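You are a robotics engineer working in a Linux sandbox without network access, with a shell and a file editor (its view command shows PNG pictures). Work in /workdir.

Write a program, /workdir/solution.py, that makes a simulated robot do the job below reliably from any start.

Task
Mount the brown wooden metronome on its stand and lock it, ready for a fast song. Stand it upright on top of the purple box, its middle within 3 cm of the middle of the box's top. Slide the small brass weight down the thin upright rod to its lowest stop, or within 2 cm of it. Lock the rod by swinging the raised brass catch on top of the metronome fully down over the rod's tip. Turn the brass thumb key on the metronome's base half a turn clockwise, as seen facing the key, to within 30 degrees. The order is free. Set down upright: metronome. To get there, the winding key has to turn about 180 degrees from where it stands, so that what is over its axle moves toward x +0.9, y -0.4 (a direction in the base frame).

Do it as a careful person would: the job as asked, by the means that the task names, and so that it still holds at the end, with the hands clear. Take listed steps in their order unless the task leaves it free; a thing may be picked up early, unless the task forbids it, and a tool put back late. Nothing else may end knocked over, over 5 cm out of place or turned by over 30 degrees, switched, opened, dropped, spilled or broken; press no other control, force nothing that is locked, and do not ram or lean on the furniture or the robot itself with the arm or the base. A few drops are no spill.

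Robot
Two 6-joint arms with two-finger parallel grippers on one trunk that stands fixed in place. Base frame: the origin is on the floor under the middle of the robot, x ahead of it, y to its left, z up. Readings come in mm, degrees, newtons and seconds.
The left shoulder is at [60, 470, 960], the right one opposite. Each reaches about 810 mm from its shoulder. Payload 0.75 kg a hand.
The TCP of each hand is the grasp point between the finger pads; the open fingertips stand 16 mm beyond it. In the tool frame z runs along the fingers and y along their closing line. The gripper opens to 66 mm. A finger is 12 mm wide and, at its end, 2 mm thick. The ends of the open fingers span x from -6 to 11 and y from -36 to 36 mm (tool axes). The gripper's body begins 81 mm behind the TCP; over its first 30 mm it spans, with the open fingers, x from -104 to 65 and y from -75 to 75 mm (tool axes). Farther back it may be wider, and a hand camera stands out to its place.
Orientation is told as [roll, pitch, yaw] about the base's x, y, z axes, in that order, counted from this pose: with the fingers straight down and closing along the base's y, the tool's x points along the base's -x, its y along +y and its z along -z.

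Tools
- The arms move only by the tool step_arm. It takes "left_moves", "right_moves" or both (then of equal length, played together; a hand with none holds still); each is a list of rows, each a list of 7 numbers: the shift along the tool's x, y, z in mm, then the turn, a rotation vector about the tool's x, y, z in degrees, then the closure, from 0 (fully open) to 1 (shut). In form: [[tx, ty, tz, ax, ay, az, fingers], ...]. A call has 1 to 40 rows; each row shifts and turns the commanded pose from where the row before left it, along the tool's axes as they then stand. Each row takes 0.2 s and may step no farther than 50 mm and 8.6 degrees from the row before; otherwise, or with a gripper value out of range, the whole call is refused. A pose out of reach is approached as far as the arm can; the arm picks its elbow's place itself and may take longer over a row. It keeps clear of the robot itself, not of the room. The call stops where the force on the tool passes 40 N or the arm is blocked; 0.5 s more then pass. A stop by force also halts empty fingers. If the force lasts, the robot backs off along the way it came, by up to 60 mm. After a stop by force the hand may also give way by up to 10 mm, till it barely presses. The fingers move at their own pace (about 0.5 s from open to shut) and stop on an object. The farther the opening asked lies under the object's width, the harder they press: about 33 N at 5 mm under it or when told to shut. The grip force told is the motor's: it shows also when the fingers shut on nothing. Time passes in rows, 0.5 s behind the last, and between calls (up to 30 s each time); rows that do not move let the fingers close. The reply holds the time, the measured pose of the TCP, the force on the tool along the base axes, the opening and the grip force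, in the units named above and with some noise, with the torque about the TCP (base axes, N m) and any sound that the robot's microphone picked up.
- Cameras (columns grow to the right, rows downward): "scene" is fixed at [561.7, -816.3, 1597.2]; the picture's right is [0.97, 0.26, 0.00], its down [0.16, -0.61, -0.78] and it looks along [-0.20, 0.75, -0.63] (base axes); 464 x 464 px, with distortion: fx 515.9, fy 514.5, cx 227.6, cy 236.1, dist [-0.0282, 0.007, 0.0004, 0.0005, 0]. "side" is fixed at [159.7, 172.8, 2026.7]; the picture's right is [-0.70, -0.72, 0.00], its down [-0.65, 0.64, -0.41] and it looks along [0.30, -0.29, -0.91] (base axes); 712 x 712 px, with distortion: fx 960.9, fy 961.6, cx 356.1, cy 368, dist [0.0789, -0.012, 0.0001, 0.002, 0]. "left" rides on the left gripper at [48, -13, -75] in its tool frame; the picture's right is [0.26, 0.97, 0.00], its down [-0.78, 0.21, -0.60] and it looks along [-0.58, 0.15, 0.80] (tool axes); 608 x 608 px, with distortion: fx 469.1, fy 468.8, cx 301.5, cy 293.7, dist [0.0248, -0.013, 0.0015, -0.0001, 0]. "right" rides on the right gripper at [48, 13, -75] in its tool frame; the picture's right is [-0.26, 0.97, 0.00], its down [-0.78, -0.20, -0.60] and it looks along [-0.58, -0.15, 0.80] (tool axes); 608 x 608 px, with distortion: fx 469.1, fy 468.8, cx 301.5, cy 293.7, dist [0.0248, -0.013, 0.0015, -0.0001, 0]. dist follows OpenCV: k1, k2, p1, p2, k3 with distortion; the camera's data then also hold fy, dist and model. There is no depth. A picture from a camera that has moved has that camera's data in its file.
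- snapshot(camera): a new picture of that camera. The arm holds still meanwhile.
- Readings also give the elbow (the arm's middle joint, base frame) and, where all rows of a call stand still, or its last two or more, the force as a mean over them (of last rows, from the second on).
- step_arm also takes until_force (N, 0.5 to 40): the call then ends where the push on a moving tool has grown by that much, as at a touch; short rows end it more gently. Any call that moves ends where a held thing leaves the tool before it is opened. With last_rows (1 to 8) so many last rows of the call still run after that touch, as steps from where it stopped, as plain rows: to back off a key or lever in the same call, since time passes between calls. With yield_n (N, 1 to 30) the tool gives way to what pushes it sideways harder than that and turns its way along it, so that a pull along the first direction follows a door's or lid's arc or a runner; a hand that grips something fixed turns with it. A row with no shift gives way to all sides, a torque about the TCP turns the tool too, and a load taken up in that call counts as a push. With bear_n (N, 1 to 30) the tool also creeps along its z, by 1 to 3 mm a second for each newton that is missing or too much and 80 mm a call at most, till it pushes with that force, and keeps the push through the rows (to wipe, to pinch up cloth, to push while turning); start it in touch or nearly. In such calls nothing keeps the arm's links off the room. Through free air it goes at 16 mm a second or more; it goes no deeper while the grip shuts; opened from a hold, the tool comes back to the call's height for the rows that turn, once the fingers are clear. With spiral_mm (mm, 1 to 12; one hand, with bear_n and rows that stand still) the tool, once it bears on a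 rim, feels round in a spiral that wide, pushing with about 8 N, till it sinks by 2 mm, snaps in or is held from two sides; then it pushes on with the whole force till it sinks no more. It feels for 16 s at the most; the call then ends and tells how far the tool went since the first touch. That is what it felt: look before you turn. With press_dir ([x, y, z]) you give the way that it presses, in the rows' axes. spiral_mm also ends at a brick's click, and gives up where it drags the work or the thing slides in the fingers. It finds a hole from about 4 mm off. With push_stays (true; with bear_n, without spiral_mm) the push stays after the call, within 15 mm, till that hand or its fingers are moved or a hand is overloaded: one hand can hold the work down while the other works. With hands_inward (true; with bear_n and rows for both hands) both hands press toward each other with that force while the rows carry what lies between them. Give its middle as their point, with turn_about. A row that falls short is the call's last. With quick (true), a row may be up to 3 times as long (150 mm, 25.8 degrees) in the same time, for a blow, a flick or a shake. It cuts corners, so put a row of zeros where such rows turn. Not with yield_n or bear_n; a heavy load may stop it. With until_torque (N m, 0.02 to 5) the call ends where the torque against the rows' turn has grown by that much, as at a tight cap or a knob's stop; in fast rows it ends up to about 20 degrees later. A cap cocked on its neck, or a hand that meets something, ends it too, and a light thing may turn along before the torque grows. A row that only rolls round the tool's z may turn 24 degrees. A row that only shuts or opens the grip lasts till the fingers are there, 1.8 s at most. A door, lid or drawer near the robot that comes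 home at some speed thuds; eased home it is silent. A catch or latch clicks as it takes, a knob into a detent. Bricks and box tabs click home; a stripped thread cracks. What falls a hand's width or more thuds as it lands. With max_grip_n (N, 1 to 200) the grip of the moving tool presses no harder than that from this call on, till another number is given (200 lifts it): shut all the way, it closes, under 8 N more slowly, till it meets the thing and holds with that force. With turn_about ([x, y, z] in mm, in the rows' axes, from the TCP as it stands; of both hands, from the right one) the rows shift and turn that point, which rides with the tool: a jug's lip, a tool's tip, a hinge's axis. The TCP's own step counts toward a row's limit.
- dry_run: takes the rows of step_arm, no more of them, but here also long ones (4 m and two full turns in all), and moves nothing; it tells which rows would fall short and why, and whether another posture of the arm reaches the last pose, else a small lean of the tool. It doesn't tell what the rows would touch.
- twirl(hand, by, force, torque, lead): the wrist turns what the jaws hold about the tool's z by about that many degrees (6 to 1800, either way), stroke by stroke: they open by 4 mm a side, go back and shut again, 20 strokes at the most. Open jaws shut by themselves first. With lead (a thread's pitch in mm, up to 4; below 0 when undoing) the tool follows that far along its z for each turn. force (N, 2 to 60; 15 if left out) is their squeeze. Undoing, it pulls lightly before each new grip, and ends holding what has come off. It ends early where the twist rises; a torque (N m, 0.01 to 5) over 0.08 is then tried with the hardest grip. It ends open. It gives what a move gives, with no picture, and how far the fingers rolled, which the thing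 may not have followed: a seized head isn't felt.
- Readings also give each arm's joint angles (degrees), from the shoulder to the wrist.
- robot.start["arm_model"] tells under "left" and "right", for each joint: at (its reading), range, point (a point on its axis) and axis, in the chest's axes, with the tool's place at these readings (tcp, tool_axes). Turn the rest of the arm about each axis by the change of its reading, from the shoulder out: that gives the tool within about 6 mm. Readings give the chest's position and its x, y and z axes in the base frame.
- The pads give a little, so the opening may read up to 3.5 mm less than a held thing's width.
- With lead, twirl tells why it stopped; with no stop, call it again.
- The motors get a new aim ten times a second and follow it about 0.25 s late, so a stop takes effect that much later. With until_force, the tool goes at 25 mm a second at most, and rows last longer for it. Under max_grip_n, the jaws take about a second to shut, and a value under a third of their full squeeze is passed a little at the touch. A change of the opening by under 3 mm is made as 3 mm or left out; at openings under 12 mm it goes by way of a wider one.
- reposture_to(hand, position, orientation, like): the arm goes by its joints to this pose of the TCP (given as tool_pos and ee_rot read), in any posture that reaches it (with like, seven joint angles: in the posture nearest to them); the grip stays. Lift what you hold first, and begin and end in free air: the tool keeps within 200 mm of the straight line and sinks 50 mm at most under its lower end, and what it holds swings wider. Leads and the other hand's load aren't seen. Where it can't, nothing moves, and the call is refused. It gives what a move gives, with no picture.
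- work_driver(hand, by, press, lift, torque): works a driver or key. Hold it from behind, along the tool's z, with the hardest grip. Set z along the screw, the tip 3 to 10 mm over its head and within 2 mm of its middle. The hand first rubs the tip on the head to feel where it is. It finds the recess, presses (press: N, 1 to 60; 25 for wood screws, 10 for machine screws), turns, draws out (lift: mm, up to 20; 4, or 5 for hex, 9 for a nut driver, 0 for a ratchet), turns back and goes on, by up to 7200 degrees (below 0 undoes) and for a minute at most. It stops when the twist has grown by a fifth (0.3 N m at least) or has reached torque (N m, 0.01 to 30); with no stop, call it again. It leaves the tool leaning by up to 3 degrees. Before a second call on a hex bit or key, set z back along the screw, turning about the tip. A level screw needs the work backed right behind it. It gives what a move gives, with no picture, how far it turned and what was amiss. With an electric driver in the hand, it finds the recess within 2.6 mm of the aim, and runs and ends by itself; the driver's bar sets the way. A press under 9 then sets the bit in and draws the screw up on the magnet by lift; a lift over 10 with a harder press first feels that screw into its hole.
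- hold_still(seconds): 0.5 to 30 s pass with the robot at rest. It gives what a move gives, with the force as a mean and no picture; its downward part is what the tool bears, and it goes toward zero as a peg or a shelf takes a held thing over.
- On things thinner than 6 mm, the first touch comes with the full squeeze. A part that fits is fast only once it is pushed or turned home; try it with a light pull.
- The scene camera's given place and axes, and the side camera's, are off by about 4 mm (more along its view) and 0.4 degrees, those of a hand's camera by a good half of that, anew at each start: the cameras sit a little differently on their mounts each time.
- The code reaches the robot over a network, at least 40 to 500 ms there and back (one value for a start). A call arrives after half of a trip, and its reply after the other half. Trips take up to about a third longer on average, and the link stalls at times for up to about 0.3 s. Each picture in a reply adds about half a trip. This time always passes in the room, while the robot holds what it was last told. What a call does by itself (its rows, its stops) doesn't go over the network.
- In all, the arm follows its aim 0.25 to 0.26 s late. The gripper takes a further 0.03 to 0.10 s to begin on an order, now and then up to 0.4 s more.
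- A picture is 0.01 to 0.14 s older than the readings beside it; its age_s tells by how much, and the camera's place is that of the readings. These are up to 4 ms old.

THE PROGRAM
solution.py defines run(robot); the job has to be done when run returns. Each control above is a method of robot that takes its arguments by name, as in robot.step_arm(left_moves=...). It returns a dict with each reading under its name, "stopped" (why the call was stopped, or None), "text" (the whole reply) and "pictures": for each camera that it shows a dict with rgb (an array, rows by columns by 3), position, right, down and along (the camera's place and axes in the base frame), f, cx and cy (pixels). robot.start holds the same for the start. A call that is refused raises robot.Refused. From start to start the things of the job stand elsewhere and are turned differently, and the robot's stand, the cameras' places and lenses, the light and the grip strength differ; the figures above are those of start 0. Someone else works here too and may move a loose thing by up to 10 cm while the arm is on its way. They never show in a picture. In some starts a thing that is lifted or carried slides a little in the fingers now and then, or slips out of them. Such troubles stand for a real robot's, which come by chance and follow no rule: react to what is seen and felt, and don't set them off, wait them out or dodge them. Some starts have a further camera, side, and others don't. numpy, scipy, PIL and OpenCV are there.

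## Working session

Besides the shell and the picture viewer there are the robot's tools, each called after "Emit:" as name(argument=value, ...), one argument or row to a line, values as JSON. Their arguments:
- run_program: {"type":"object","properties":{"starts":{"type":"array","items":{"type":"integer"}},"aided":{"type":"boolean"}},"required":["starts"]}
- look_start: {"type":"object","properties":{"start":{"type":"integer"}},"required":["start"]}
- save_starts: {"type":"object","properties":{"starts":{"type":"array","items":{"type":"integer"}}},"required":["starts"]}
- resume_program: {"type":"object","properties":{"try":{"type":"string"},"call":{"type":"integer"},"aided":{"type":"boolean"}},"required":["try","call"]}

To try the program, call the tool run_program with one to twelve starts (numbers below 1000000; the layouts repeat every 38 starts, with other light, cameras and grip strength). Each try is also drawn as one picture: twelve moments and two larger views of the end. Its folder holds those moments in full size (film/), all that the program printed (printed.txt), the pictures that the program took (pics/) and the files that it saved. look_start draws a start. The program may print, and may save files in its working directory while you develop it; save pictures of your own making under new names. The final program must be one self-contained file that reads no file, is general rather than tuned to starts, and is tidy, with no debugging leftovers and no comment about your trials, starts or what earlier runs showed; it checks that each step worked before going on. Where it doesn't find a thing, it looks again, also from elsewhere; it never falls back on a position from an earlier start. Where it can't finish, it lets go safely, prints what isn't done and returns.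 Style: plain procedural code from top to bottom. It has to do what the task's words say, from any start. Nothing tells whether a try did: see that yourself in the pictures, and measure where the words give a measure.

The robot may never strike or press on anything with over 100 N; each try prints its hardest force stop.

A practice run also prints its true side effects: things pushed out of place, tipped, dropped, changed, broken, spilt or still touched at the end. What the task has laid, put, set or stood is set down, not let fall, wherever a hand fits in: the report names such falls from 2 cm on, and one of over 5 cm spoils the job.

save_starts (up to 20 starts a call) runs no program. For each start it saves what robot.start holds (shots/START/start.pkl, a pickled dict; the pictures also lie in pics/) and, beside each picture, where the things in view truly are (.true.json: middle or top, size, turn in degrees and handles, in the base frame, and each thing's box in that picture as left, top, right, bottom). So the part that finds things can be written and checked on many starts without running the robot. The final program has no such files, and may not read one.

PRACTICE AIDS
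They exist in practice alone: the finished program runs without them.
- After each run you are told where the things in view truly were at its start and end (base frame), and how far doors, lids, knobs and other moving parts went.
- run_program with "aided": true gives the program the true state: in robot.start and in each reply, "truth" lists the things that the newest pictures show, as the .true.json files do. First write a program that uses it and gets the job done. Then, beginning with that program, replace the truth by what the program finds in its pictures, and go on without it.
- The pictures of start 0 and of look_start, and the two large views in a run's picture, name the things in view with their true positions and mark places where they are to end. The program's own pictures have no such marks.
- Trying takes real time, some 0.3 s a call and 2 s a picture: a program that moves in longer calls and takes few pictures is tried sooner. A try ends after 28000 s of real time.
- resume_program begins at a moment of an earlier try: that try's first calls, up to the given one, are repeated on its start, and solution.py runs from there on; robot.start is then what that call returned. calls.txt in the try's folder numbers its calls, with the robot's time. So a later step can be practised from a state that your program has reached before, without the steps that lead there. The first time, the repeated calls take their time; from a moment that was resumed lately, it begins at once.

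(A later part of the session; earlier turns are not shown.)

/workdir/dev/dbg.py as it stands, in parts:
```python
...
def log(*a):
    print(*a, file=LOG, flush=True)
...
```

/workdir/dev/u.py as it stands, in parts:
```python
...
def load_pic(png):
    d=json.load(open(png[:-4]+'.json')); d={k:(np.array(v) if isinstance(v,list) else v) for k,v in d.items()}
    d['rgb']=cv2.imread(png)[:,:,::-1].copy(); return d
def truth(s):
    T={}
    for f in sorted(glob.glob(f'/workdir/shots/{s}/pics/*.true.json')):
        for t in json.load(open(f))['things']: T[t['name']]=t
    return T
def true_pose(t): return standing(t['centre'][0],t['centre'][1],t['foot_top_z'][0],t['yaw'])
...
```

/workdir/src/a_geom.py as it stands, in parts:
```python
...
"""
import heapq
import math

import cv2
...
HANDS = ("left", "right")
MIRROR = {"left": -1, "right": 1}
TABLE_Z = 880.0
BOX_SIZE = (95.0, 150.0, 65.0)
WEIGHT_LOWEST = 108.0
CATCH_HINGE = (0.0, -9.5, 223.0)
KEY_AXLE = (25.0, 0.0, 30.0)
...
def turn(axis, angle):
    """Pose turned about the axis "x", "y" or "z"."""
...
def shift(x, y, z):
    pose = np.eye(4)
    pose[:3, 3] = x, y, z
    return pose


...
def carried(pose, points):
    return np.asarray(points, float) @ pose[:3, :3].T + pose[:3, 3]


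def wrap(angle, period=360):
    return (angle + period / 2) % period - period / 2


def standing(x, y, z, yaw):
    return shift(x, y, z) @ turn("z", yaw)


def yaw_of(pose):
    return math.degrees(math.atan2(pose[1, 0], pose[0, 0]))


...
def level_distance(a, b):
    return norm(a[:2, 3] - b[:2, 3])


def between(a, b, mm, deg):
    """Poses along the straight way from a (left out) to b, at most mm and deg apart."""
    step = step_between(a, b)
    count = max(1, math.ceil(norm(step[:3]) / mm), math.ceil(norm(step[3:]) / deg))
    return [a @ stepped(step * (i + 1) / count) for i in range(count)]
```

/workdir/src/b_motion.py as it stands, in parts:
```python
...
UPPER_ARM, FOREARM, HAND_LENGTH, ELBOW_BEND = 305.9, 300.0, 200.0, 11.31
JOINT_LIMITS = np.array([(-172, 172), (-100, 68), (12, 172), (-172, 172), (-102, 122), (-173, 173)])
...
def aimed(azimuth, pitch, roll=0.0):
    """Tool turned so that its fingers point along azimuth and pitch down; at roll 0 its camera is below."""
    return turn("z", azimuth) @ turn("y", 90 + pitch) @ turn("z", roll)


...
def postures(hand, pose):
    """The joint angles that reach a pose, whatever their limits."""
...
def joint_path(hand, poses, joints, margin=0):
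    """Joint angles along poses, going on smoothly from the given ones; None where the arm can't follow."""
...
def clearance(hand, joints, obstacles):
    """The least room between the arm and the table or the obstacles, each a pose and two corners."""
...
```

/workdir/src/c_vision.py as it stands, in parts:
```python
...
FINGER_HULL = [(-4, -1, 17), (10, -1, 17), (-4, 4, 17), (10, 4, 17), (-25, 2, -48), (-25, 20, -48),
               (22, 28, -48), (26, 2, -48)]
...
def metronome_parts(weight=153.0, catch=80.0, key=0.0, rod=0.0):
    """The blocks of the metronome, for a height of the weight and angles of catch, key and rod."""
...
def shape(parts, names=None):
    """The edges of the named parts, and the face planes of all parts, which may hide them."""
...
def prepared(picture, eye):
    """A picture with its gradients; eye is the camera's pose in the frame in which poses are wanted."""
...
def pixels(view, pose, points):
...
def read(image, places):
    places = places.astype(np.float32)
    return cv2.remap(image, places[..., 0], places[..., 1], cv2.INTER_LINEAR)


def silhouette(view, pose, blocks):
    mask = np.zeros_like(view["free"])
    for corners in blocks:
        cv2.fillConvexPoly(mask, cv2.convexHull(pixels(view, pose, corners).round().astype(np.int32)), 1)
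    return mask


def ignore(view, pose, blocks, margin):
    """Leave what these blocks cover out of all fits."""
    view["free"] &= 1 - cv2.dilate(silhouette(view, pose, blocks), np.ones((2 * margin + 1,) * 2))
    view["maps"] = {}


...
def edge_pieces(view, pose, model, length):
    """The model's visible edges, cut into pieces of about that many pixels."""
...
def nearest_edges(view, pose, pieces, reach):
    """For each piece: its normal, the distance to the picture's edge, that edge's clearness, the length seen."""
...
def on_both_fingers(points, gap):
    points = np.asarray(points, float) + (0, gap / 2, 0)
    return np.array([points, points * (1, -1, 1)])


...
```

View /workdir/pics/t.png

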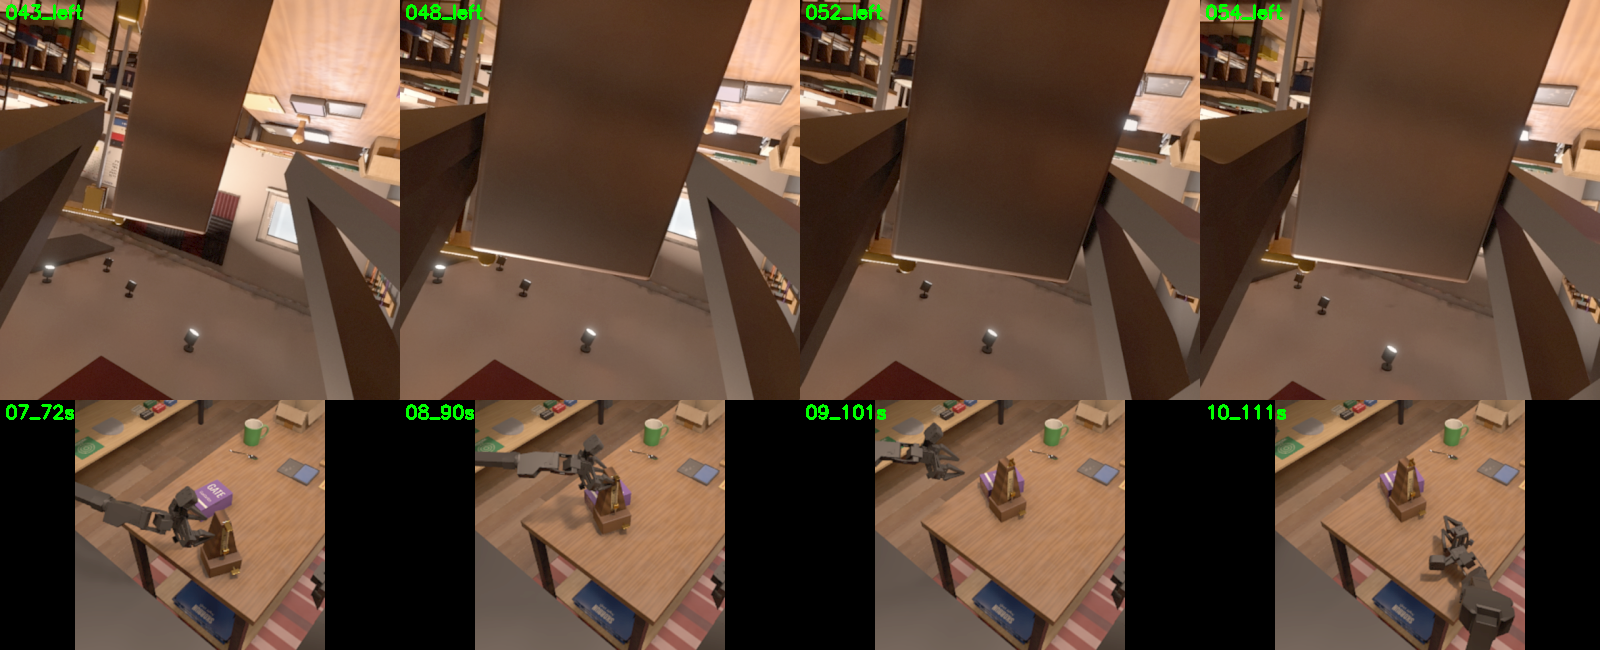

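```bash
cd /workdir; cp -r src src_v1; cat > src/d_plan.py <<'E'


# ---------------------------------------------------------------- the hand's ways, in the metronome's frame
# Each way begins with a far and a near place from which the hand's camera looks. At azimuth 0 the hand
# comes from the front, at 180 from behind.

def fingertip(y, z, pitch, azimuth=0):
    """Tool pose with the lowest corner of the fingertips at y, z in the rod's plane."""
    return shift(0, y, z) @ aimed(90 + azimuth, pitch) @ shift(-8, 0, -16)


def around(distance, z, pitch, azimuth):
    """Tool pose with the fingertips that far short of the tower's middle."""
    return shift(0, TOWER_MIDDLE, 0) @ turn("z", azimuth) @ fingertip(-distance, z, pitch)


def grasp_way(pitch, azimuth):
    """Takes the tower over the metronome's centre of mass."""
    last = {0: 11.5, 180: -8.5}.get(azimuth, 3)
    return [around(distance, z, pitch, azimuth)
            for distance, z in ((155, 100 + 1.8 * pitch), (80, 143 + pitch), (42, 181), (last, 179))]


def weight_way(pitch, azimuth=0):
    """Straddles the rod between the weight and the catch, and comes down on the weight."""
    stops = (-140, 100 + 1.8 * pitch), (-75, 135 + pitch), (-42, 171), (-28.5, 170), (-28.5, WEIGHT_LOWEST - 2)
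    return [fingertip(y, z, pitch, azimuth) for y, z in stops]


def catch_way(pitch, azimuth):
    """Comes down behind the raised catch and follows it through its arc."""
    stops = (8, 274), (8, 251), (-8, 249), (-18, 243), (-25, 232), (-27.5, 224), (-27.5, 218)
    return [around(distance, z, pitch, azimuth) for distance, z in ((155, 110 + 1.8 * pitch), (95, 175 + pitch), (70, 274))] \
        + [fingertip(y, z, pitch, azimuth) for y, z in stops]


def key_pose(y, angle):
    """Level tool on the key's axle, its fingers lying flat on a key that stands at this angle."""
    return shift(KEY_AXLE[0], y, KEY_AXLE[2]) @ aimed(90, 0, angle - 90)


def key_way(start, end):
    return [key_pose(y, start) for y in (-185, -140, -71)] + [key_pose(-71, a) for a in np.linspace(start, end, 7)[1:]] \
        + [key_pose(-140, end)]


def carry_way(start, goal, box):
    """The poses of the carried metronome: low over the table, and just clear of the box where that is near."""
    length, swing = level_distance(start, goal), wrap(yaw_of(goal) - yaw_of(start))
    shares = np.linspace(0, 1, 2 + int(max(length / 40, abs(swing) / 15)))
    poses = [standing(*(start[:3, 3] + s * (goal[:3, 3] - start[:3, 3])), yaw_of(start) + s * swing) for s in shares]
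    for pose in poses:
        pose[2, 3] = TABLE_Z + 20 + BOX_SIZE[2] * np.clip((260 - level_distance(pose, box)) / 80, 0, 1)
    return poses


# ---------------------------------------------------------------- planning

def obstacles_for(hand, metronome, box, touching=False):
    """What an arm has to keep clear of: the box, the other arm, the room's sides, the table's far part."""
    far = max(metronome[0, 3], box[0, 3]) + 140
    blocks = [(box, (-48, -75, 0), (48, 75, 65)), (shift(0, 470 * MIRROR[hand], 0), (-60, -80, 900), (400, 80, 1500)),
              (np.eye(4), (-999, 660, 0), (2000, 999, 2000)), (np.eye(4), (-999, -999, 0), (2000, -660, 2000)),
              (np.eye(4), (far, -999, 0), (2000, 999, TABLE_Z + 130))]
    if not touching:
        blocks += [(metronome, (-55, -75, 0), (55, 45, 60)), (metronome, (-45, -45, 60), (45, 40, 262))]
    return [(pose, np.array(low), np.array(high)) for pose, low, high in blocks]


def ease(hand, poses, obstacles=None):
    """How easily an arm follows these poses (up to 1; under 0 it can't), and its posture at the first."""
    best = -1, None
    for first in postures(hand, poses[0]):
        path = joint_path(hand, poses, first)
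        if path is None:
            continue
        path = np.array(path)
        span = 2 * 303 * np.cos(np.radians(path[:, 2] - ELBOW_BEND) / 2)
        margins = [1, (np.minimum(path - JOINT_LIMITS[:, 0], JOINT_LIMITS[:, 1] - path).min() - 5) / 15,
                   (592 - span.max()) / 42, (span.min() - 170) / 60, (abs(path[:, 4]).min() - 8) / 12]
        if min(margins) > 0 and obstacles:
            margins.append((min(clearance(hand, q, obstacles) for q in path) - 2) / 10)
        score = min(margins) - abs(path[:, 3]).max() / 2000
        best = max(best, (score, path[0]), key=lambda b: b[0])
    return best


def cost_of(step):
    return 1 + 3 * (1 - step["score"]) ** 2


def ways_for(kind, key_turn):
    """The ways to do a kind of step, each under its pitch and azimuth, with how well it suits."""
    if kind == "key":
        return {(0, 0): (key_way(*key_turn), 1)}
    make, pitches, azimuths = {
        "catch": (catch_way, (40, 30, 50, 20), {0: 1, 45: 0.85, 90: 0.8, 135: 0.8, 180: 0.8}),
        "weight": (weight_way, (30, 20, 37, 10), {0: 1}),
        "carry": (grasp_way, (30, 20, 40, 10, 50), {0: 1, 90: 0.75, 180: 1})}[kind]
    return {(pitch, azimuth): (make(pitch, azimuth), azimuths[abs(azimuth)] - 0.02 * rank)
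            for rank, pitch in enumerate(pitches) for azimuth in range(-135, 181, 45) if abs(azimuth) in azimuths}


def offers(kind, ways, metronome, box, failures):
    """The steps of one kind that an arm can do on the metronome in this pose, the easiest first."""
    found = []
    for hand in HANDS:
        obstacles = obstacles_for(hand, metronome, box, True)[kind == "key":]
        for angles, (way, merit) in ways.items():
            score, joints = ease(hand, [metronome @ pose for pose in way], obstacles)
            if score > 0:
                name = kind, hand, *angles
                found.append({"kind": kind, "hand": hand, "name": name, "way": way, "joints": joints,
                              "score": score * merit * 0.6 ** failures.count(name)})
    return sorted(found, key=cost_of)


def footprints_clash(metronome, box):
    corners = (-55, -75, 0), (55, -75, 0), (55, 45, 0), (-55, 45, 0)
    rim = np.concatenate([np.linspace(a, b, 8) for a, b in zip(corners, corners[1:] + corners[:1])])
    return (abs(carried(inv(box) @ metronome, rim)[:, :2]) < np.array(BOX_SIZE[:2]) / 2 + 12).all(1).any()


def plan(metronome, box, todo, key_turn, failures):
    """The cheapest list of steps that does what is left; the metronome may be turned on the table on the way.

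    The catch comes first, since it only closes over a rod that stands upright, and the key comes last, since
    a wound metronome swings unless it is locked.
    """
    ways = {kind: ways_for(kind, key_turn) for kind in ("catch", "weight", "key", "carry")}
    places = {("here", 0): metronome}
    for swing in range(0, 360, 15):
        turned = metronome @ turn("z", swing)
        places["box", swing] = standing(*box[:2, 3], TABLE_Z + BOX_SIZE[2], yaw_of(turned))
        if metronome[2, 3] < TABLE_Z + 30 and not footprints_clash(turned, box):
            places["here", swing] = turned
    known = {}

    def possible(kind, place):
        if (kind, place) not in known:
            known[kind, place] = offers(kind, ways[kind], places[place], box, failures)
        return known[kind, place]

    def carrying(start, goal):
        if (start, goal) not in known:
            best, path = None, [places[start]] + carry_way(places[start], places[goal], box) + [places[goal]]
            arrivals = {step["name"]: step["score"] for step in possible("carry", goal)}
            for step in possible("carry", start):
                score, least = min(step["score"], arrivals.get(step["name"], 0)), best["score"] if best else 0
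                if score > least:
                    score = min(score, ease(step["hand"], [pose @ step["way"][-1] for pose in path])[0])
                if score > least:
                    best = dict(step, score=score, goal=places[goal])
            known[start, goal] = best
        return known[start, goal]

    if "catch" in todo and possible("catch", ("here", 0)):
        return possible("catch", ("here", 0))[:1]
    queue, done, order = [(0, 0, ("here", 0), tuple(todo), [])], set(), itertools.count(1)
    while queue:
        cost, _, place, left, steps = heapq.heappop(queue)
        if not left:
            return steps
        if (place, left) in done:
            continue
        done.add((place, left))
        ready = left if len(left) == 1 else [kind for kind in left if kind != "key"]
        moves = [(step, place, kind, 0) for kind in ready if kind != "carry" for step in possible(kind, place)[:1]]
        moves += [(carrying(place, goal), goal, "carry" if goal[0] == "box" else None,
                   1.5 + abs(wrap(goal[1] - place[1])) / 300)
                  for goal in places if goal != place and (goal[0] == "box" or place[0] == "here" and "carry" in left)]
        for step, goal, finished, extra in moves:
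            if step:
                rest = tuple(kind for kind in left if kind != finished)
                heapq.heappush(queue, (cost + cost_of(step) + extra, next(order), goal, rest, steps + [step]))
    return None
E
python - <<'E'
import re
p='/workdir/src/a_geom.py'; s=open(p).read()
s=s.replace("import heapq\n","import heapq\nimport itertools\n").replace("WEIGHT_LOWEST = 108.0\n","TOWER_MIDDLE = 12.6\nWEIGHT_LOWEST = 108.0\n")
open(p,'w').write(s)
E
cat > dev/t13.py <<'E'
exec(open('u.py').read())
def d(st):
    return f"{st['kind']}:{st['hand'][0]}{st['name'][2]}@{st['name'][3]}"+(f"->{'box' if st['goal'][2,3]>900 else 'tab'}{yaw_of(st['goal']):.0f}" if 'goal' in st else '')+f"({st['score']:.1f})"
for s in range(int(sys.argv[1]),38,2):
    T=truth(s); met=true_pose(T['metronome']); box=true_pose(T['pedal box']); t=time.time()
    P0=plan(met,box,['catch','weight','carry','key'],(0,180),[])
    P=plan(met,box,['weight','carry','key'],(0,180),[])
    print(f"{s:2d} {met[:2,3].astype(int)} {yaw_of(met):4.0f} {box[:2,3].astype(int)}",d(P0[0]) if P0 else None,'|',' '.join(map(d,P)) if P else None,round(time.time()-t,1),flush=True)
E
cd dev; python t13.py 0 > o0.txt & python t13.py 1 > o1.txt; wait; cat o0.txt o1.txt | sort -n
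```

```text
 0 [ 545 -210]  -22 [467 118] catch:r30@0(0.9) | weight:r30@0(1.0) carry:r10@0->box-22(0.7) key:r0@0(1.0) 1.2
 1 [ 473 -122]  128 [532 164] catch:r40@180(0.8) | carry:l30@90->box-157(0.1) weight:l30@0(1.0) key:l0@0(1.0) 1.6
 2 [459   6]  -99 [625 -15] catch:r30@45(0.8) | weight:l30@0(1.0) carry:r10@90->box-129(0.4) key:l0@0(1.0) 1.0
 3 [ 491 -171]  120 [452 -13] catch:r40@180(0.8) | carry:r30@180->box180(0.5) weight:l30@0(1.0) key:l0@0(1.0) 1.3
 4 [ 396 -116]  -30 [571  78] catch:r40@0(1.0) | weight:r30@0(1.0) carry:l20@-90->box-60(0.7) key:r0@0(1.0) 1.5
 5 [ 382 -125] -108 [609 -24] catch:r40@0(1.0) | weight:r30@0(1.0) carry:r10@0->box-63(0.7) key:r0@0(1.0) 1.3
 6 [ 524 -205]   81 [544  77] catch:r40@-135(0.8) | carry:r40@180->tab171(0.9) carry:r10@90->box-144(0.5) weight:l30@0(1.0) key:l0@0(1.0) 1.5
 7 [ 362 -154]  134 [568  75] catch:r40@135(0.8) | carry:l10@90->box179(0.7) weight:l10@0(0.4) key:l0@0(0.4) 1.7
 8 [416   1]   65 [565  62] catch:r40@-90(0.8) | carry:l30@180->tab5(1.0) weight:r30@0(1.0) carry:l20@-90->box-25(0.6) key:r0@0(1.0) 1.3
 9 [ 362 -190] -138 [527 121] catch:r40@45(0.8) | carry:l10@0->box-108(0.9) weight:l30@0(1.0) key:l0@0(1.0) 1.3
10 [436  34]  144 [573 137] catch:l30@45(0.8) | carry:l20@90->box-171(0.7) weight:l20@0(0.9) key:l0@0(0.6) 1.3
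11 [ 439 -131] -145 [545  57] catch:r40@45(0.8) | carry:r40@90->tab-130(0.7) carry:l10@0->box-115(0.9) weight:l30@0(1.0) key:l0@0(1.0) 1.6
12 [ 511 -174] -108 [630 183] catch:r30@0(1.0) | None 1.3
13 [423   4]   25 [552 290] catch:r30@-45(0.8) | carry:l30@180->tab70(1.0) carry:l30@90->box-140(0.7) weight:l30@0(1.0) key:l0@0(0.9) 2.0
14 [ 557 -126]   42 [485 183] catch:r20@-135(0.7) | carry:r10@-90->tab87(0.6) carry:r40@180->tab117(0.9) carry:l10@90->box117(0.0) carry:l30@90->box-153(0.7) weight:l30@0(1.0) key:l0@0(0.9) 1.3
15 [ 481 -130]  -94 [447 119] catch:r30@0(0.9) | weight:r30@0(1.0) carry:r10@0->box-49(0.8) key:r0@0(1.0) 1.7
16 [495 -17]   -6 [584 316] catch:r30@-45(0.6) | carry:l30@-90->box-51(0.5) weight:l30@0(1.0) carry:l20@0->box-81(0.9) key:l0@0(1.0) 1.8
17 [ 307 -113]   14 [440  76] catch:r40@0(1.0) | carry:r20@0->box-16(0.9) weight:r30@0(1.0) key:r0@0(1.0) 2.0
18 [ 415 -115]  145 [586  73] catch:r40@180(0.8) | carry:r40@180->tab-170(0.9) weight:l30@0(1.0) carry:l10@0->box-155(0.9) key:l0@0(1.0) 1.7
19 [402 -68]   57 [703 112] catch:r30@-45(0.8) | carry:l30@180->tab12(1.0) carry:r40@0->tab-93(0.9) weight:r30@0(1.0) carry:l10@0->box-108(0.3) key:l0@0(1.0) 1.5
20 [474  13]  156 [614 194] catch:l30@45(0.8) | carry:l10@90->box-159(0.6) weight:l20@0(0.9) key:l0@0(0.9) 1.2
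21 [ 381 -130] -123 [556  92] catch:r40@45(0.8) | carry:l20@0->box-108(0.9) weight:l30@0(1.0) key:l0@0(1.0) 1.7
22 [340 -68]   92 [619 123] catch:r40@-135(0.8) | carry:r40@180->tab152(0.9) carry:l10@0->box-148(0.9) weight:l30@0(1.0) key:l0@0(1.0) 2.1
23 [336 -21]   81 [556  63] catch:l40@135(0.8) | carry:r30@180->tab-174(1.0) carry:l20@0->box-159(0.9) weight:l30@0(1.0) key:l0@0(1.0) 2.3
24 [445 -59]  109 [507 227] catch:r40@-135(0.8) | carry:l30@90->box-146(0.7) weight:l30@0(1.0) key:l0@0(0.8) 1.6
25 [409 -66]  -42 [612  41] catch:r40@0(1.0) | weight:r10@0(0.5) carry:l20@-90->box-27(0.6) key:r0@0(1.0) 1.5
26 [471 -83]   -9 [482  84] catch:r30@0(0.9) | weight:r30@0(1.0) carry:r10@0->box-24(0.8) key:r0@0(1.0) 1.5
27 [541  50]  -39 [497 204] catch:l20@-135(0.2) | weight:r37@0(0.7) carry:l40@-90->box-39(0.3) key:r0@0(0.9) 1.0
28 [373  37] -137 [677  83] catch:l40@0(1.0) | carry:l10@0->box-107(0.3) weight:l10@0(0.9) key:l0@0(1.0) 1.5
29 [ 515 -126] -178 [502 219] catch:r40@135(0.8) | carry:r30@180->tab137(1.0) carry:l10@90->box-148(0.4) weight:l30@0(1.0) key:l0@0(0.9) 1.9
30 [388 -33]  -67 [548 168] catch:r40@0(1.0) | weight:r30@0(1.0) carry:l30@-90->box-52(0.7) key:r0@0(0.9) 1.9
31 [505 -20]   25 [550 382] catch:r20@-45(0.8) | carry:l30@180->box145(0.8) carry:l30@90->box-125(0.6) weight:l30@0(1.0) key:l0@0(0.4) 1.7
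32 [ 504 -230]  120 [572  20] catch:r40@180(0.8) | carry:r40@180->tab180(0.9) carry:r10@90->box-150(0.6) weight:l20@0(0.9) key:l0@0(1.0) 1.5
33 [353 -22]   96 [502 -12] catch:r40@-135(0.8) | carry:r30@180->tab-174(1.0) weight:l30@0(1.0) carry:l10@0->box-174(0.9) key:l0@0(1.0) 1.2
34 [ 384 -115] -116 [431  95] catch:r40@45(0.8) | carry:l10@0->box-116(0.9) weight:l30@0(1.0) key:l0@0(1.0) 2.0
35 [464 -33]   81 [616  11] catch:r40@-135(0.8) | carry:r30@-90->tab6(0.6) weight:r30@0(1.0) carry:r10@0->box-39(0.3) key:r0@0(1.0) 0.7
36 [433 -51]   37 [649 123] catch:r30@-45(0.8) | carry:r30@-90->tab-8(0.7) weight:r30@0(1.0) carry:l20@-90->box-53(0.4) key:r0@0(0.5) 1.9
37 [ 372 -130]  164 [587 -52] catch:r40@135(0.8) | weight:l10@0(0.9) carry:r20@90->box-166(0.7) key:l0@0(1.0) 1.6
```

```bash
cd /workdir; python - <<'E'
p='src/d_plan.py'; s=open(p).read()
a=s.index("def ways_for"); 
s=s[:a]+'''def ways_for(kind, key_turn):
    """The ways to do a kind of step, each under its pitch and azimuth, with how well it suits."""
    if kind == "key":
        return {(0, 0): (key_way(*key_turn), 1)}
    steep, any_pitch = (40, 30, 50, 20), (30, 20, 40, 10, 50, 0)
    make, sides = {
        "catch": (catch_way, {0: (1, steep), 45: (0.85, steep), 90: (0.8, steep + (10, 0)), 135: (0.8, steep),
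                              180: (0.8, steep)}),
        "weight": (weight_way, {0: (1, (30, 20, 37, 10))}),
        "carry": (grasp_way, {0: (1, any_pitch), 90: (0.75, any_pitch), 180: (1, any_pitch)})}[kind]
    return {(pitch, wrap(sign * azimuth)): (make(pitch, sign * azimuth), merit - 0.02 * rank)
            for azimuth, (merit, pitches) in sides.items() for sign in (-1, 1) for rank, pitch in enumerate(pitches)}


def offers(kind, ways, metronome, box, failures):
    """The steps of one kind that an arm can do on the metronome in this pose, the easiest first."""
    found = []
    for hand in HANDS:
        obstacles = obstacles_for(hand, metronome, box, True)[kind == "key":]
        for angles, (way, merit) in ways.items():
            score, joints = ease(hand, [metronome @ pose for pose in way], obstacles)
            if score > 0:
                name = kind, hand, *angles
                found.append({"kind": kind, "hand": hand, "name": name, "way": way, "joints": joints,
                              "score": score * merit * 0.6 ** failures.count(name)})
    return sorted(found, key=cost_of)


def footprints_clash(metronome, box):
    corners = (-55, -75, 0), (55, -75, 0), (55, 45, 0), (-55, 45, 0)
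    rim = np.concatenate([np.linspace(a, b, 8) for a, b in zip(corners, corners[1:] + corners[:1])])
    return (abs(carried(inv(box) @ metronome, rim)[:, :2]) < np.array(BOX_SIZE[:2]) / 2 + 25).all(1).any()


def resting_places(metronome, box):
    """Where the metronome stands, and where it may be put: on the box, or on the table on the way there."""
    places = [metronome]
    for yaw in yaw_of(metronome) + np.arange(0, 360, 15):
        places.append(standing(*box[:2, 3], TABLE_Z + BOX_SIZE[2], yaw))
        for share in () if is_raised(metronome) else (0, 0.25, 0.5):
            spot = standing(*(metronome + share * (box - metronome))[:2, 3], TABLE_Z, yaw)
            if not footprints_clash(spot, box):
                places.append(spot)
    return places


def carry_ease(step, start, goal, box):
    path = [start] + carry_way(start, goal, box) + [goal]
    return ease(step["hand"], [pose @ step["way"][-1] for pose in path])[0]


def plan(metronome, box, todo, key_turn, failures):
    """The cheapest list of steps that does what is left; the metronome may be set down and taken anew on the way.

    The catch comes first, since it only closes over a rod that stands upright, and the key comes last, since
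    a wound metronome swings unless it is locked.
    """
    ways = {kind: ways_for(kind, key_turn) for kind in ("catch", "weight", "key", "carry")}
    places, known = resting_places(metronome, box), {}

    def possible(kind, place):
        if (kind, place) not in known:
            known[kind, place] = offers(kind, ways[kind], places[place], box, failures)
        return known[kind, place]

    if "catch" in todo and possible("catch", 0):
        return possible("catch", 0)[:1]
    queue, done, order = [(0, 0, 0, tuple(todo), [])], set(), itertools.count(1)
    while queue:
        cost, _, place, left, steps = heapq.heappop(queue)
        last = steps[-1] if steps else {}
        if (place, left) in done or "goal" in last and carry_ease(last, last["start"], last["goal"], box) < last["score"] / 2:
            continue
        if not left:
            return steps
        done.add((place, left))
        here = places[place]
        ready = [kind for kind in left if kind != "carry" and (kind != "key" or len(left) == 1)]
        moves = [(step, place, kind, 0) for kind in ready for step in possible(kind, place)[:1]]
        grips = {step["name"]: step for step in possible("carry", place)}
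        for goal, there in list(enumerate(places))[1:]:
            if is_raised(there) or not is_raised(here):
                extra = 1.5 + abs(wrap(yaw_of(there) - yaw_of(here))) / 300 + level_distance(here, there) / 1000
                moves += [(dict(grips[end["name"]], score=min(grips[end["name"]]["score"], end["score"]), start=here, goal=there),
                           goal, "carry" if is_raised(there) else None, extra)
                          for end in possible("carry", goal) if end["name"] in grips]
        for step, goal, finished, extra in moves:
            rest = tuple(kind for kind in left if kind != finished)
            heapq.heappush(queue, (cost + cost_of(step) + extra, next(order), goal, rest, steps + [step]))
    return None
'''
s=s.replace('''{0: 11.5, 180: -8.5}.get(azimuth, 3)''','''{0: 11.5, 90: 3, 180: -8.5}[abs(azimuth)]''')
open(p,'w').write(s)
p='src/a_geom.py'; s=open(p).read()
s=s.replace('''def between(''','''def is_raised(metronome):
    return metronome[2, 3] > TABLE_Z + BOX_SIZE[2] / 2


def between(''')
open(p,'w').write(s)
E
sed -i "s/{st\['name'\]\[3\]}/{st['name'][3]:.0f}/" dev/t13.py
cd dev; python t13.py 0 > o0.txt & python t13.py 1 > o1.txt; wait; cat o0.txt o1.txt | sort -n | sed -e 's/carry://g; s/weight:/W/g; s/key:/K/g; s/catch:/C/; s/@0//g' | cut -c1-2,14-19,30-
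```

```text
 0]  -22 Cr30(0.9) | Wr30(1.0) r0->box-22(0.9) Kr0(1.0) 2.2
 1]  128 Cr40@-180(0.8) | l0@90->box-157(0.6) Wl30(1.0) Kl0(1.0) 1.9
 2 -99 [r30@45(0.8) | Wl30(1.0) r0@90->box-129(0.6) Kl0(1.0) 1.2
 3]  120 Cr40@-180(0.8) | r30@-180->box180(0.5) Wl30(1.0) Kl0(1.0) 1.3
 4]  -30 Cr40(1.0) | Wr30(1.0) l20@-90->box-60(0.7) Kr0(1.0) 2.1
 5] -108 Cr40(1.0) | Wr30(1.0) r10->box-63(0.7) Kr0(1.0) 2.0
 6]   81 Cr40@-135(0.8) | r40@-90->tab6(0.7) Wr30(1.0) r0->box-24(0.7) Kr0(1.0) 2.1
 7]  134 Cr40@135(0.8) | l0@90->box-166(0.2) Wl20(0.9) Kl0(1.0) 2.5
 8  65 [r40@-90(0.8) | l30@-180->tab-10(1.0) Wr30(1.0) l30@-90->box-25(0.7) Kr0(1.0) 0.9
 9] -138 Cr40@45(0.8) | l0->box-153(0.9) Wl30(1.0) Kl0(1.0) 2.9
10 144 [l30@45(0.8) | l20@90->box-171(0.7) Wl20(0.9) Kl0(0.6) 1.1
11] -145 Cr40@45(0.8) | r40@90->tab-130(0.7) Wl30(1.0) l0->box-130(0.9) Kl0(1.0) 1.6
12] -108 Cr30(1.0) | Wr30(1.0) r30@90->tab-123(0.7) l0->box-123(0.9) Kl0(1.0) 2.6
13  25 [r30@-45(0.8) | r0->tab-80(0.8) Wl30(1.0) l30->box-80(1.0) Kl0(0.9) 2.8
14]   42 Cr20@-135(0.7) | r0@-90->tab-3(0.6) Wr20(0.9) l0@-90->box-18(0.3) Kr0(0.9) 2.0
15]  -94 Cr30(0.9) | Wr30(1.0) r10->box-49(0.9) Kr0(1.0) 2.4
16  -6 [r30@-45(0.6) | r0->tab-96(0.9) l10->box-81(0.9) Wl30(1.0) Kl0(1.0) 3.0
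17]   14 Cr40(1.0) | r20->box-16(0.9) Wr30(1.0) Kr0(1.0) 2.8
18]  145 Cr40@-180(0.8) | l0@90->box-170(0.3) Wl10(0.9) Kl0(1.0) 2.3
19  57 [r30@-45(0.8) | l0@90->tab177(0.2) Wl30(1.0) l0->box-138(0.6) Kl0(1.0) 3.3
20 156 [l30@45(0.8) | l10@90->box-159(0.6) Wl20(0.9) Kl0(0.9) 1.6
21] -123 Cr40@45(0.8) | Wl30(1.0) l0->box-123(0.9) Kl0(1.0) 2.7
22  92 [r40@-135(0.8) | l0@90->box-163(0.2) Wl10(0.9) Kl0(1.0) 4.8
23  81 [l40@135(0.8) | l0@90->box-174(0.6) Wl10(0.9) Kl0(0.9) 2.6
24 109 [r40@-135(0.8) | l30@90->box-146(0.7) Wl30(1.0) Kl0(0.8) 2.4
25 -42 [r40(1.0) | Wr10(0.5) l0@-90->box-57(0.6) Kr0(1.0) 2.0
26  -9 [r30(0.9) | Wr30(1.0) r0->box-9(0.9) Kr0(1.0) 1.1
27 -39 [l0@-90(0.4) | l0@-90->box-54(0.6) Wl20(0.8) Kr0(0.7) 1.2
28-137 [l40(1.0) | l10->box-107(0.5) Wl10(0.9) Kl0(1.0) 3.0
29] -178 Cr40@135(0.8) | r20@-180->tab-178(0.9) l10->box-148(0.8) Wl30(1.0) Kl0(0.9) 3.0
30 -67 [r40(1.0) | Wr30(1.0) l30@-90->box-52(0.7) Kr0(0.9) 2.7
31  25 [r20@-45(0.8) | l30@-180->tab85(1.0) l30@90->box-125(0.6) Wl30(1.0) Kl0(0.4) 3.4
32]  120 Cr40@-180(0.8) | r40@-180->tab180(0.9) r0@90->box-165(0.6) Wl10(0.9) Kl0(1.0) 2.1
33  96 [r40@-135(0.8) | r0@-90->box-9(0.2) Wr30(1.0) Kr0(1.0) 0.8
34] -116 Cr40@45(0.8) | l20->box-116(0.9) Wl30(1.0) Kl0(1.0) 1.9
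35  81 [r40@-135(0.8) | None 0.4
36  37 [r30@-45(0.8) | l0@-180->tab-8(0.9) Wr30(1.0) l20@-90->box-53(0.4) Kr0(0.5) 2.4
37]  164 Cr40@135(0.8) | Wl10(0.9) r20@90->box-166(0.7) Kl0(1.0) 1.3
```

```bash
cd /workdir; python - <<'E'
p='src/d_plan.py'; s=open(p).read()
s=s.replace('''    return 1 + 3 * (1 - step["score"]) ** 2''','''    return 0.5 + 2 * (1 - step["score"]) ** 2 + 0.7 / step["score"]''')
s=s.replace('''    places = [metronome]
''','''    places, toward = [metronome], (box - metronome)[:2, 3] / max(level_distance(box, metronome), 1)
''')
s=s.replace('''        for share in () if is_raised(metronome) else (0, 0.25, 0.5):
            spot = standing(*(metronome + share * (box - metronome))[:2, 3], TABLE_Z, yaw)
            if not footprints_clash(spot, box):''','''        for distance in () if is_raised(metronome) else (-40, 0, 70, 140):
            spot = standing(*(metronome[:2, 3] + distance * toward), TABLE_Z, yaw)
            if distance < level_distance(box, metronome) and not footprints_clash(spot, box):''')
s=s.replace("np.array(BOX_SIZE[:2]) / 2 + 25)","np.array(BOX_SIZE[:2]) / 2 + 20)")
open(p,'w').write(s)
E
sed -i 's/{met\[:2,3\].astype(int)} {yaw_of(met):4.0f} {box\[:2,3\].astype(int)}/{yaw_of(met):4.0f}/' dev/t13.py
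cd dev; python t13.py 0 > o0.txt & python t13.py 1 > o1.txt; wait; cat o0.txt o1.txt | sort -n | sed -e 's/carry://g; s/weight:/W/g; s/key:/K/g; s/catch:/C/; s/@0//g; s/(1.0)//g; s/(0.9)//g; s/(0.8)//g' | cut -d' ' -f1- | awk -F'|' '{print substr($1,1,3) $2}'
```

```text
 0  Wr30 r0->box-22 Kr0 3.6
 1  l0@90->box-157(0.6) Wl30 Kl0 2.9
 2  Wl30 r0@90->box-129(0.6) Kl0 2.4
 3  r30@-180->box180(0.5) Wl30 Kl0 2.0
 4  Wr30 l20@-90->box-60(0.7) Kr0 3.1
 5  Wr30 r10->box-63(0.7) Kr0 3.1
 6  r40@-90->tab6(0.7) Wr30 r0->box-24(0.7) Kr0 3.1
 7  r50@-180->tab-166 l30->box-136 Wl30 Kl0 4.2
 8  l30@-180->tab-10 Wr30 l30@-90->box-25(0.7) Kr0 2.6
 9  l0->box-153 Wl30 Kl0 4.0
10  l20@90->box-171(0.7) Wl20 Kl0(0.6) 2.4
11  r40@90->tab-130(0.7) l0->box-130 Wl37 Kl0 2.4
12  r30@90->tab-123(0.7) Wl30 l0->box-123 Kl0 4.1
13  r0->tab-80 Wl30 l30->box-80 Kl0 5.6
14  r40@-90->tab-3(0.7) Wr30 r20->tab-18 l30@-90->box-33(0.7) Kr0 4.0
15  Wr30 r10->box-49 Kr0 3.3
16  r0->tab-81 l20->box-81 Wl30 Kl0 5.0
17  r20->box-16 Wr30 Kr0 3.7
18  r40@-180->tab-170 Wl30 l20->box-155 Kl0 3.5
19  l30@-180->tab12 r30->tab-93 Wr30 l0->box-108(0.6) Kl0 5.7
20  l10@90->box-159(0.6) Wl20 Kl0 2.7
21  l20->box-108 Wl30 Kl0 3.9
22  r40@-180->tab167 l20->box-148 Wl30 Kl0 7.1
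23  l0@90->box-174(0.6) Wl10 Kl0 4.1
24  l30@90->box-146(0.7) Wl30 Kl0 4.1
25  Wr10(0.5) l0@-90->box-57(0.6) Kr0 3.6
26  Wr30 r0->box-9 Kr0 1.9
27  l0@-90->box-54(0.6) Wl20 Kr0(0.7) 1.5
28  l10->box-107(0.5) Wl10 Kl0 5.0
29  r10@-180->tab-178 Wl30 l20->box-148 Kl0 4.6
30  Wr30 l30@-90->box-37(0.7) Kr0 4.3
31  l30@-180->tab85 l30@90->box-125(0.6) Wl30 Kl0(0.4) 4.6
32  r40@-180->tab180 r0@90->box-150(0.6) Wl20 Kl0 2.5
33  r30@-180->tab171 l30->box-144 Wl30 Kl0 2.2
34  l20->box-116 Wl30 Kl0 2.7
35  r30@-90->tab6(0.7) Wr30 l0@-90->box-24(0.5) Kr0 1.5
36  l0@-180->tab-8 Wr30 l0@-90->box-53(0.6) Kr0(0.5) 3.9
37  Wl10 r20@90->box-166(0.7) Kl0 2.3
```

```bash
cd /workdir; cat >> dev/u.py <<'E'
def load_sights(pattern):
    out=[]
    for d in sorted(glob.glob('/workdir/runs/'+pattern)):
        if not os.path.exists(d+'/sights.pkl'): continue
        snaps=[int(l.split()[0][1:]) for l in open(d+'/log.txt') if ' snap ' in l]
        files=sorted(f for f in glob.glob(d+'/pics/*.png') if not os.path.basename(f).startswith('000'))
        for r in pickle.load(open(d+'/sights.pkl','rb')):
            r['file']=files[snaps.index(r['n'])]; r['run']=os.path.basename(d); T=r['truth']
            r['true']=dict(weight=108+T['metronome weight']['now'],catch=T['metronome catch']['now'],key=T['winding key']['now'],rod=T['metronome pendulum']['now']) if 'metronome weight' in T and 'metronome catch' in T and 'winding key' in T else None
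            out.append(r)
    return out
def view_of(r):
    v=prepared(load_pic(r['file']),r['eye']); ignore(v,r['eye']@inv(r['mount']),on_both_fingers(FINGER_HULL,r['gap']),3); return v
E
cd dev; cat > t15.py <<'E'
exec(open('u.py').read())
np.set_printoptions(suppress=True,precision=2,linewidth=200)
for r in load_sights('006*')[::2]:
    if r['pose'] is None: continue
    v=view_of(r); P=metronome_parts(**r['true']); L=np.log(v['rgb']+4); a=L[...,0]-L[...,1]; b=L[...,1]-L[...,2]
    S={k:silhouette(v,r['pose'],[P[k]])>0 for k in P}; out=''
    S['scale']&=~S['weight']&~S['rod']; S['tower']&=~S['weight']&~S['rod']&~S['scale']&~S['catch']; S['base']&=~S['key']
    for k in ('tower','scale','weight','catch','key'):
        m=cv2.erode((S[k]&(v['free']>0)).astype(np.uint8),np.ones((3,3)))>0
        out+=f" {k[0]} {np.median(v['rgb'][m][:,1]):3.0f} {np.median(a[m]):.2f} {np.percentile(b[m],20):.2f} {np.median(b[m]):.2f} |" if m.sum()>30 else ' '*23+'|'
    print(r['run'][9:],r['n'],out)
E
python t15.py
```

```text
15 2  t  20 0.64 0.53 0.65 | s  53 0.41 0.60 0.64 | w  42 0.57 0.51 1.30 | c  43 0.51 0.72 1.16 |                       |
15 10  t  23 0.62 0.53 0.63 | s  61 0.41 0.59 0.63 | w  60 0.66 0.65 1.41 | c  49 0.50 0.77 1.10 |                       |
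15 14  t  18 0.63 0.52 0.63 | s  54 0.41 0.60 0.65 | w  40 0.40 0.59 0.64 | c  45 0.50 0.91 1.16 |                       |
15 30  t  71 0.41 0.23 0.34 | s  64 0.42 0.27 0.34 | w  46 0.43 0.38 0.79 | c  70 0.24 0.18 0.24 |                       |
15 45  t 100 0.38 0.20 0.29 | s  76 0.42 0.29 0.33 | w  54 0.49 0.39 1.04 | c 118 0.32 0.22 0.51 |                       |
15 50  t  10 0.63 0.38 0.44 | s  20 0.53 0.68 0.82 | w  25 0.55 0.88 1.24 |                       | k  41 0.55 0.52 0.98 |
26 2  t  25 0.69 0.70 0.78 | s  75 0.39 0.62 0.66 | w  29 0.65 0.95 1.30 | c  24 0.64 1.08 1.28 |                       |
26 11  t  30 0.67 0.67 0.75 | s 109 0.36 0.60 0.64 | w  45 0.67 0.89 1.46 | c  30 0.60 0.89 1.31 |                       |
26 15  t  30 0.67 0.67 0.75 | s 104 0.37 0.61 0.65 |                       | c  27 0.59 0.95 1.24 |                       |
26 30  t  32 0.61 0.48 0.58 | s  80 0.39 0.57 0.62 | w  36 0.55 1.07 1.20 | c  33 0.80 0.53 1.33 |                       |
26 44  t  44 0.58 0.45 0.54 | s 113 0.35 0.55 0.60 | w  45 0.51 1.01 1.11 | c  45 0.73 0.52 1.32 |                       |
26 48  t  49 0.52 0.34 0.43 | s 104 0.34 0.48 0.54 | w  45 0.55 0.86 1.04 |                       | k  40 0.65 0.54 0.80 |
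4 2  t  11 0.76 0.50 0.63 | s  44 0.39 0.61 0.65 | w  17 0.69 0.88 1.10 | c  14 0.76 0.62 0.97 |                       |
4 10  t  14 0.72 0.57 0.68 | s  56 0.38 0.59 0.62 | w  24 0.73 0.85 1.38 | c  17 0.74 0.64 1.09 |                       |
4 14  t  14 0.72 0.57 0.67 | s  55 0.38 0.60 0.63 |                       | c  14 0.75 0.76 1.05 |                       |
4 30  t  21 0.65 0.52 0.58 | s  28 0.59 0.40 0.50 | w  34 0.59 0.67 1.24 | c  53 0.50 0.45 0.60 | k  62 0.52 0.97 0.98 |
4 46  t  37 0.57 0.15 0.44 | s  38 0.54 0.32 0.44 | w  41 0.39 -0.21 0.28 | c  17 0.47 0.12 0.30 |                       |
7 2  t  19 0.57 0.48 0.54 | s  19 0.54 0.46 0.49 | w  21 0.56 0.47 0.49 | c  45 0.40 0.75 0.90 | k  19 0.59 0.55 0.56 |
7 17  t  29 0.55 0.49 0.54 | s  27 0.55 0.47 0.51 | w  28 0.55 0.49 0.50 | c  51 0.39 0.64 0.87 | k  28 0.57 0.55 0.57 |
7 22  t  14 0.67 0.48 0.60 | s  40 0.44 0.59 0.65 | w  41 0.67 0.94 1.39 | c  23 0.59 0.90 1.09 |                       |
7 30  t  13 0.67 0.46 0.54 | s  41 0.44 0.59 0.64 | w  35 0.62 0.85 1.28 | c  24 0.54 0.70 1.00 |                       |
7 45  t  13 0.69 0.44 0.53 | s  43 0.45 0.59 0.64 |                       | c  17 0.77 0.61 1.06 |                       |
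7 50  t  16 0.66 0.46 0.54 | s  49 0.44 0.57 0.62 | w  31 0.53 0.56 0.82 | c  23 0.81 0.68 1.18 |                       |
```

```bash
cd /workdir; cat >> src/c_vision.py <<'E'


# ---------------------------------------------------------------- reading the movable parts

BRASS_PARTS = {"weight": (("weight",), np.arange(WEIGHT_LOWEST - 4, 202, 2)),
               "catch": (("catch", "left prong", "right prong"), np.arange(-4, 85, 4)),
               "key": (("key",), np.arange(-90, 90, 5))}


def outline_match(view, pose, model, reach=3):
    """The length of the model's outline that lies on edges, and its whole visible length."""
    pieces = edge_pieces(view, pose, model, 10)
    if len(pieces) == 0:
        return 0.0, 0.0
    _, distance, clear, seen = nearest_edges(view, pose, pieces, reach)
    return (seen * clear * np.exp(-(1.5 * distance / reach) ** 2)).sum(), seen.sum()


def gauge(view, pose, state, name):
    """The height or angle of a brass part, from its colour and outline; None if the picture doesn't tell."""
    names, values = BRASS_PARTS[name]
    case = silhouette(view, pose, [metronome_parts()[part] for part in ("base", "tower")]) > 0
    free = view["free"] > 0
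    if not (case & free).any():
        return None
    yellow = np.log((view["rgb"][..., 1] + 4) / (view["rgb"][..., 2] + 4))
    brass = np.clip((yellow - np.median(yellow[case & free]) - 0.1) / 0.3, 0, 1)
    if (inv(pose) @ view["eye"])[1, 3] > -15:
        free &= ~case
    rows = []
    for value in values:
        model = shape(metronome_parts(**dict(state, **{name: value})), names)
        whole = silhouette(view, pose, model["blocks"]) > 0
        inside = read(view["free"], pixels(view, pose, model["blocks"])).mean()
        rows.append((brass[whole & free].sum(), (whole & free).sum(), *outline_match(view, pose, model), inside))
    colour, area, matched, length, inside = np.transpose(rows)
    score = (colour - 0.4 * area) / (area.max() + 1) + (matched - 0.3 * length) / (length.max() + 1)
    best = score.argmax()
    view["gauge"] = name, values[best], score[best], colour[best] / (area[best] + 1), area[best], matched[best] / (length[best] + 1), inside[best], score[best] - score[abs(values - values[best]) > 12].max()
    if inside[best] < 0.7 or area[best] < 150 or colour[best] < 0.45 * area[best] or matched[best] < 0.35 * length[best]:
        return None
    return float(values[best])


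def rod_angle(view, pose, state):
    """How far the rod leans, from its outline."""
    def match(angle):
        return outline_match(view, pose, shape(metronome_parts(**dict(state, rod=angle)), ("rod", "weight")), 2)[0]

    rough = max(np.arange(-28, 28.1, 0.25), key=match)
    return max(rough + np.arange(-0.25, 0.26, 0.05), key=match)
E
cd dev; cat > t15.py <<'E'
exec(open('u.py').read())
for r in load_sights(sys.argv[1]):
    if r['pose'] is None or not r['true']: continue
    v=view_of(r); out=''; t=time.time(); T=r['true']; e=(inv(r['pose'])@v['eye'])[:3,3]
    for k in BRASS_PARTS:
        g=gauge(v,r['pose'],dict(T,rod=0),k); G=v['gauge']; err=wrap(G[1]-T[k],180)
        out+=f"| {T[k]:3.0f} "+(f"{err:+3.0f}" if g is not None else f"({err:.0f})").rjust(5)+f" c{G[3]:.1f} e{G[5]:.1f} m{G[7]:.2f} " if G[4]>100 else '|'+' '*27
    print(r['run'][9:].rjust(2),f"{r['n']:2d} {math.degrees(math.atan2(e[0],-e[1])):4.0f}",out,f"{T['rod']:.1f} {rod_angle(v,r['pose'],T):.2f}" if e[1]<-50 else '')
E
time python t15.py '006*'
```

```text
15  2   -4 | 153    -1 c0.7 e0.7 m0.52 |  80    +0 c0.7 e0.7 m0.05 |  -0  (80) c0.8 e0.7 m0.50  0.0 -0.00
15  4   -5 | 153    -1 c0.6 e0.6 m0.61 |  80    +0 c0.8 e0.8 m0.30 |                            0.0 -0.00
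15 10   -3 | 108    +0 c0.6 e0.4 m0.42 |  80   -16 c0.7 e0.7 m0.06 |                            1.6 1.70
15 12   -2 | 108    +0 c0.6 e0.5 m0.61 |  80    -8 c0.7 e0.8 m0.14 |                            1.6 1.70
15 14   -5 |                           |  80    +4 c0.8 e0.7 m0.10 |                            1.6 1.65
15 27   -0 | 108   (2) c0.0 e0.6 m0.25 |  27    -7 c0.8 e0.4 m0.26 |                            1.4 1.70
15 30   90 | 108    -4 c0.8 e0.6 m0.96 |  27   -19 c0.5 e0.6 m0.22 |                            
15 32   90 |                           |  27   -15 c0.6 e0.6 m0.21 |                            
15 45   87 | 108    -4 c0.9 e0.6 m1.05 |  27   -11 c0.6 e0.8 m0.40 |                            
15 48   18 | 108    +0 c0.9 e0.8 m0.58 |                           |   0    +0 c0.6 e0.7 m0.28  1.4 0.95
15 50   19 | 108    +0 c0.8 e0.8 m0.62 |                           |   0    +0 c0.6 e0.7 m0.32  1.4 0.25
15 64  -10 | 108    +0 c0.7 e0.4 m0.08 |                           | 179   (1) c0.4 e0.6 m0.12  19.3 15.10
26  2   -4 | 153    +1 c0.7 e0.9 m0.62 |  80    -4 c0.8 e0.7 m0.14 |                            0.0 -0.00
26  4   -4 | 153    -3 c0.8 e0.8 m0.70 |  80    +4 c0.7 e0.6 m0.06 |                            0.0 -0.00
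26 11   -3 | 108    +0 c0.7 e0.9 m0.70 |  80    -4 c0.7 e0.6 m0.04 |                            -0.5 -0.70
26 13    0 | 108    +0 c0.7 e0.8 m0.93 |  80    +4 c0.7 e0.6 m0.06 |                            -0.5 -0.20
26 15   -4 |                           |  80   -24 c0.8 e0.6 m0.01 |                            -0.5 -0.15
26 27   -4 | 108  (14) c0.0 e0.7 m0.01 |  27    -3 c0.5 e0.5 m0.16 |                            -0.5 -0.05
26 30   -3 | 108    +0 c0.8 e0.9 m1.10 |  27    -7 c0.7 e0.6 m0.24 |                            -0.5 -0.10
26 32   -4 |                           |  27   -11 c0.8 e0.4 m0.13 |                            -0.5 -0.05
26 44   -4 | 108    +0 c0.8 e0.8 m0.97 |  26    -6 c0.7 e0.7 m0.22 |                            -0.2 -0.00
26 46   15 | 108    +2 c0.8 e0.6 m0.64 |                           |  -0    +0 c0.5 e0.6 m0.19  -0.2 -0.00
26 48   19 | 108    +2 c0.8 e0.6 m0.60 |                           |  -0    +0 c0.5 e0.5 m0.19  -0.2 -0.05
26 62   -7 |                           |                           | 179    +1 c0.7 e0.6 m0.34  -16.6 20.00
 4  2   -3 | 153    +1 c0.7 e0.8 m0.75 |  80    +4 c0.6 e0.7 m0.05 |                            0.0 -0.00
 4  4   -5 | 153    -1 c0.8 e0.5 m0.59 |  80   -20 c0.7 e0.6 m0.03 |                            0.0 -0.00
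 4 10   -3 | 108    +0 c0.7 e0.8 m0.78 |  80    +4 c0.7 e0.7 m0.07 |                            -0.3 -0.15
 4 12   -3 | 108    +0 c0.7 e0.8 m0.86 |  80   -24 c0.6 e0.6 m0.02 |                            -0.3 -0.10
 4 14   -4 | 108   (8) c0.0 e0.7 m0.23 |  80    -8 c0.7 e0.5 m0.04 |                            -0.3 -0.10
 4 26   -4 |                           |  -0    +0 c0.5 e0.6 m0.28 |                            -0.3 -0.05
 4 30  -88 | 108    +0 c0.6 e0.7 m0.63 |  -0   (0) c0.4 e0.7 m0.43 |   0   (0) c0.8 e0.6 m0.06  
 4 32  -92 | 108  (-2) c0.7 e0.7 m0.44 |  -0    +0 c0.6 e0.7 m0.34 |                            
 4 46  -98 |                           |  79 (-79) c0.0 e0.4 m0.04 |                            
 7  2  177 |                           |  80    -4 c0.7 e0.8 m0.11 |                            
 7  4  176 |                           |  80   -20 c0.8 e0.7 m0.06 |                            
 7 17  176 |                           |  80    -4 c0.6 e0.9 m0.14 |                            
 7 20    4 | 153    +1 c0.8 e0.7 m0.61 |  80    -4 c0.7 e0.8 m0.13 |                            -0.2 -0.05
 7 22    4 | 153    -1 c0.8 e0.7 m0.78 |  80    +0 c0.8 e0.6 m0.09 |                            -0.2 -0.05
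 7 28    3 | 108    +0 c0.8 e0.8 m0.92 |  80    +4 c0.8 e0.8 m0.06 |                            -0.3 -0.05
 7 30    2 | 108    +0 c0.8 e0.8 m0.91 |  80    +4 c0.7 e0.7 m0.09 |                            -0.3 -0.10
 7 32    4 | 108  (18) c0.1 e0.7 m0.01 |  80    +4 c0.8 e0.6 m0.11 |                            -0.3 -0.05
 7 45    4 | 108  (12) c0.1 e0.5 m0.01 |  -0    +0 c0.7 e0.6 m0.26 |                            -0.2 -0.05
 7 48    3 | 108    +0 c0.8 e0.8 m0.93 |  -0    +0 c0.6 e0.7 m0.22 |                            -0.2 -0.05
 7 50    4 | 108   (0) c0.5 e0.5 m0.30 |  -0    +0 c0.7 e0.6 m0.23 |                            -0.2 -0.05
real	0m30.469s
user	0m30.180s
sys	0m0.123s
```

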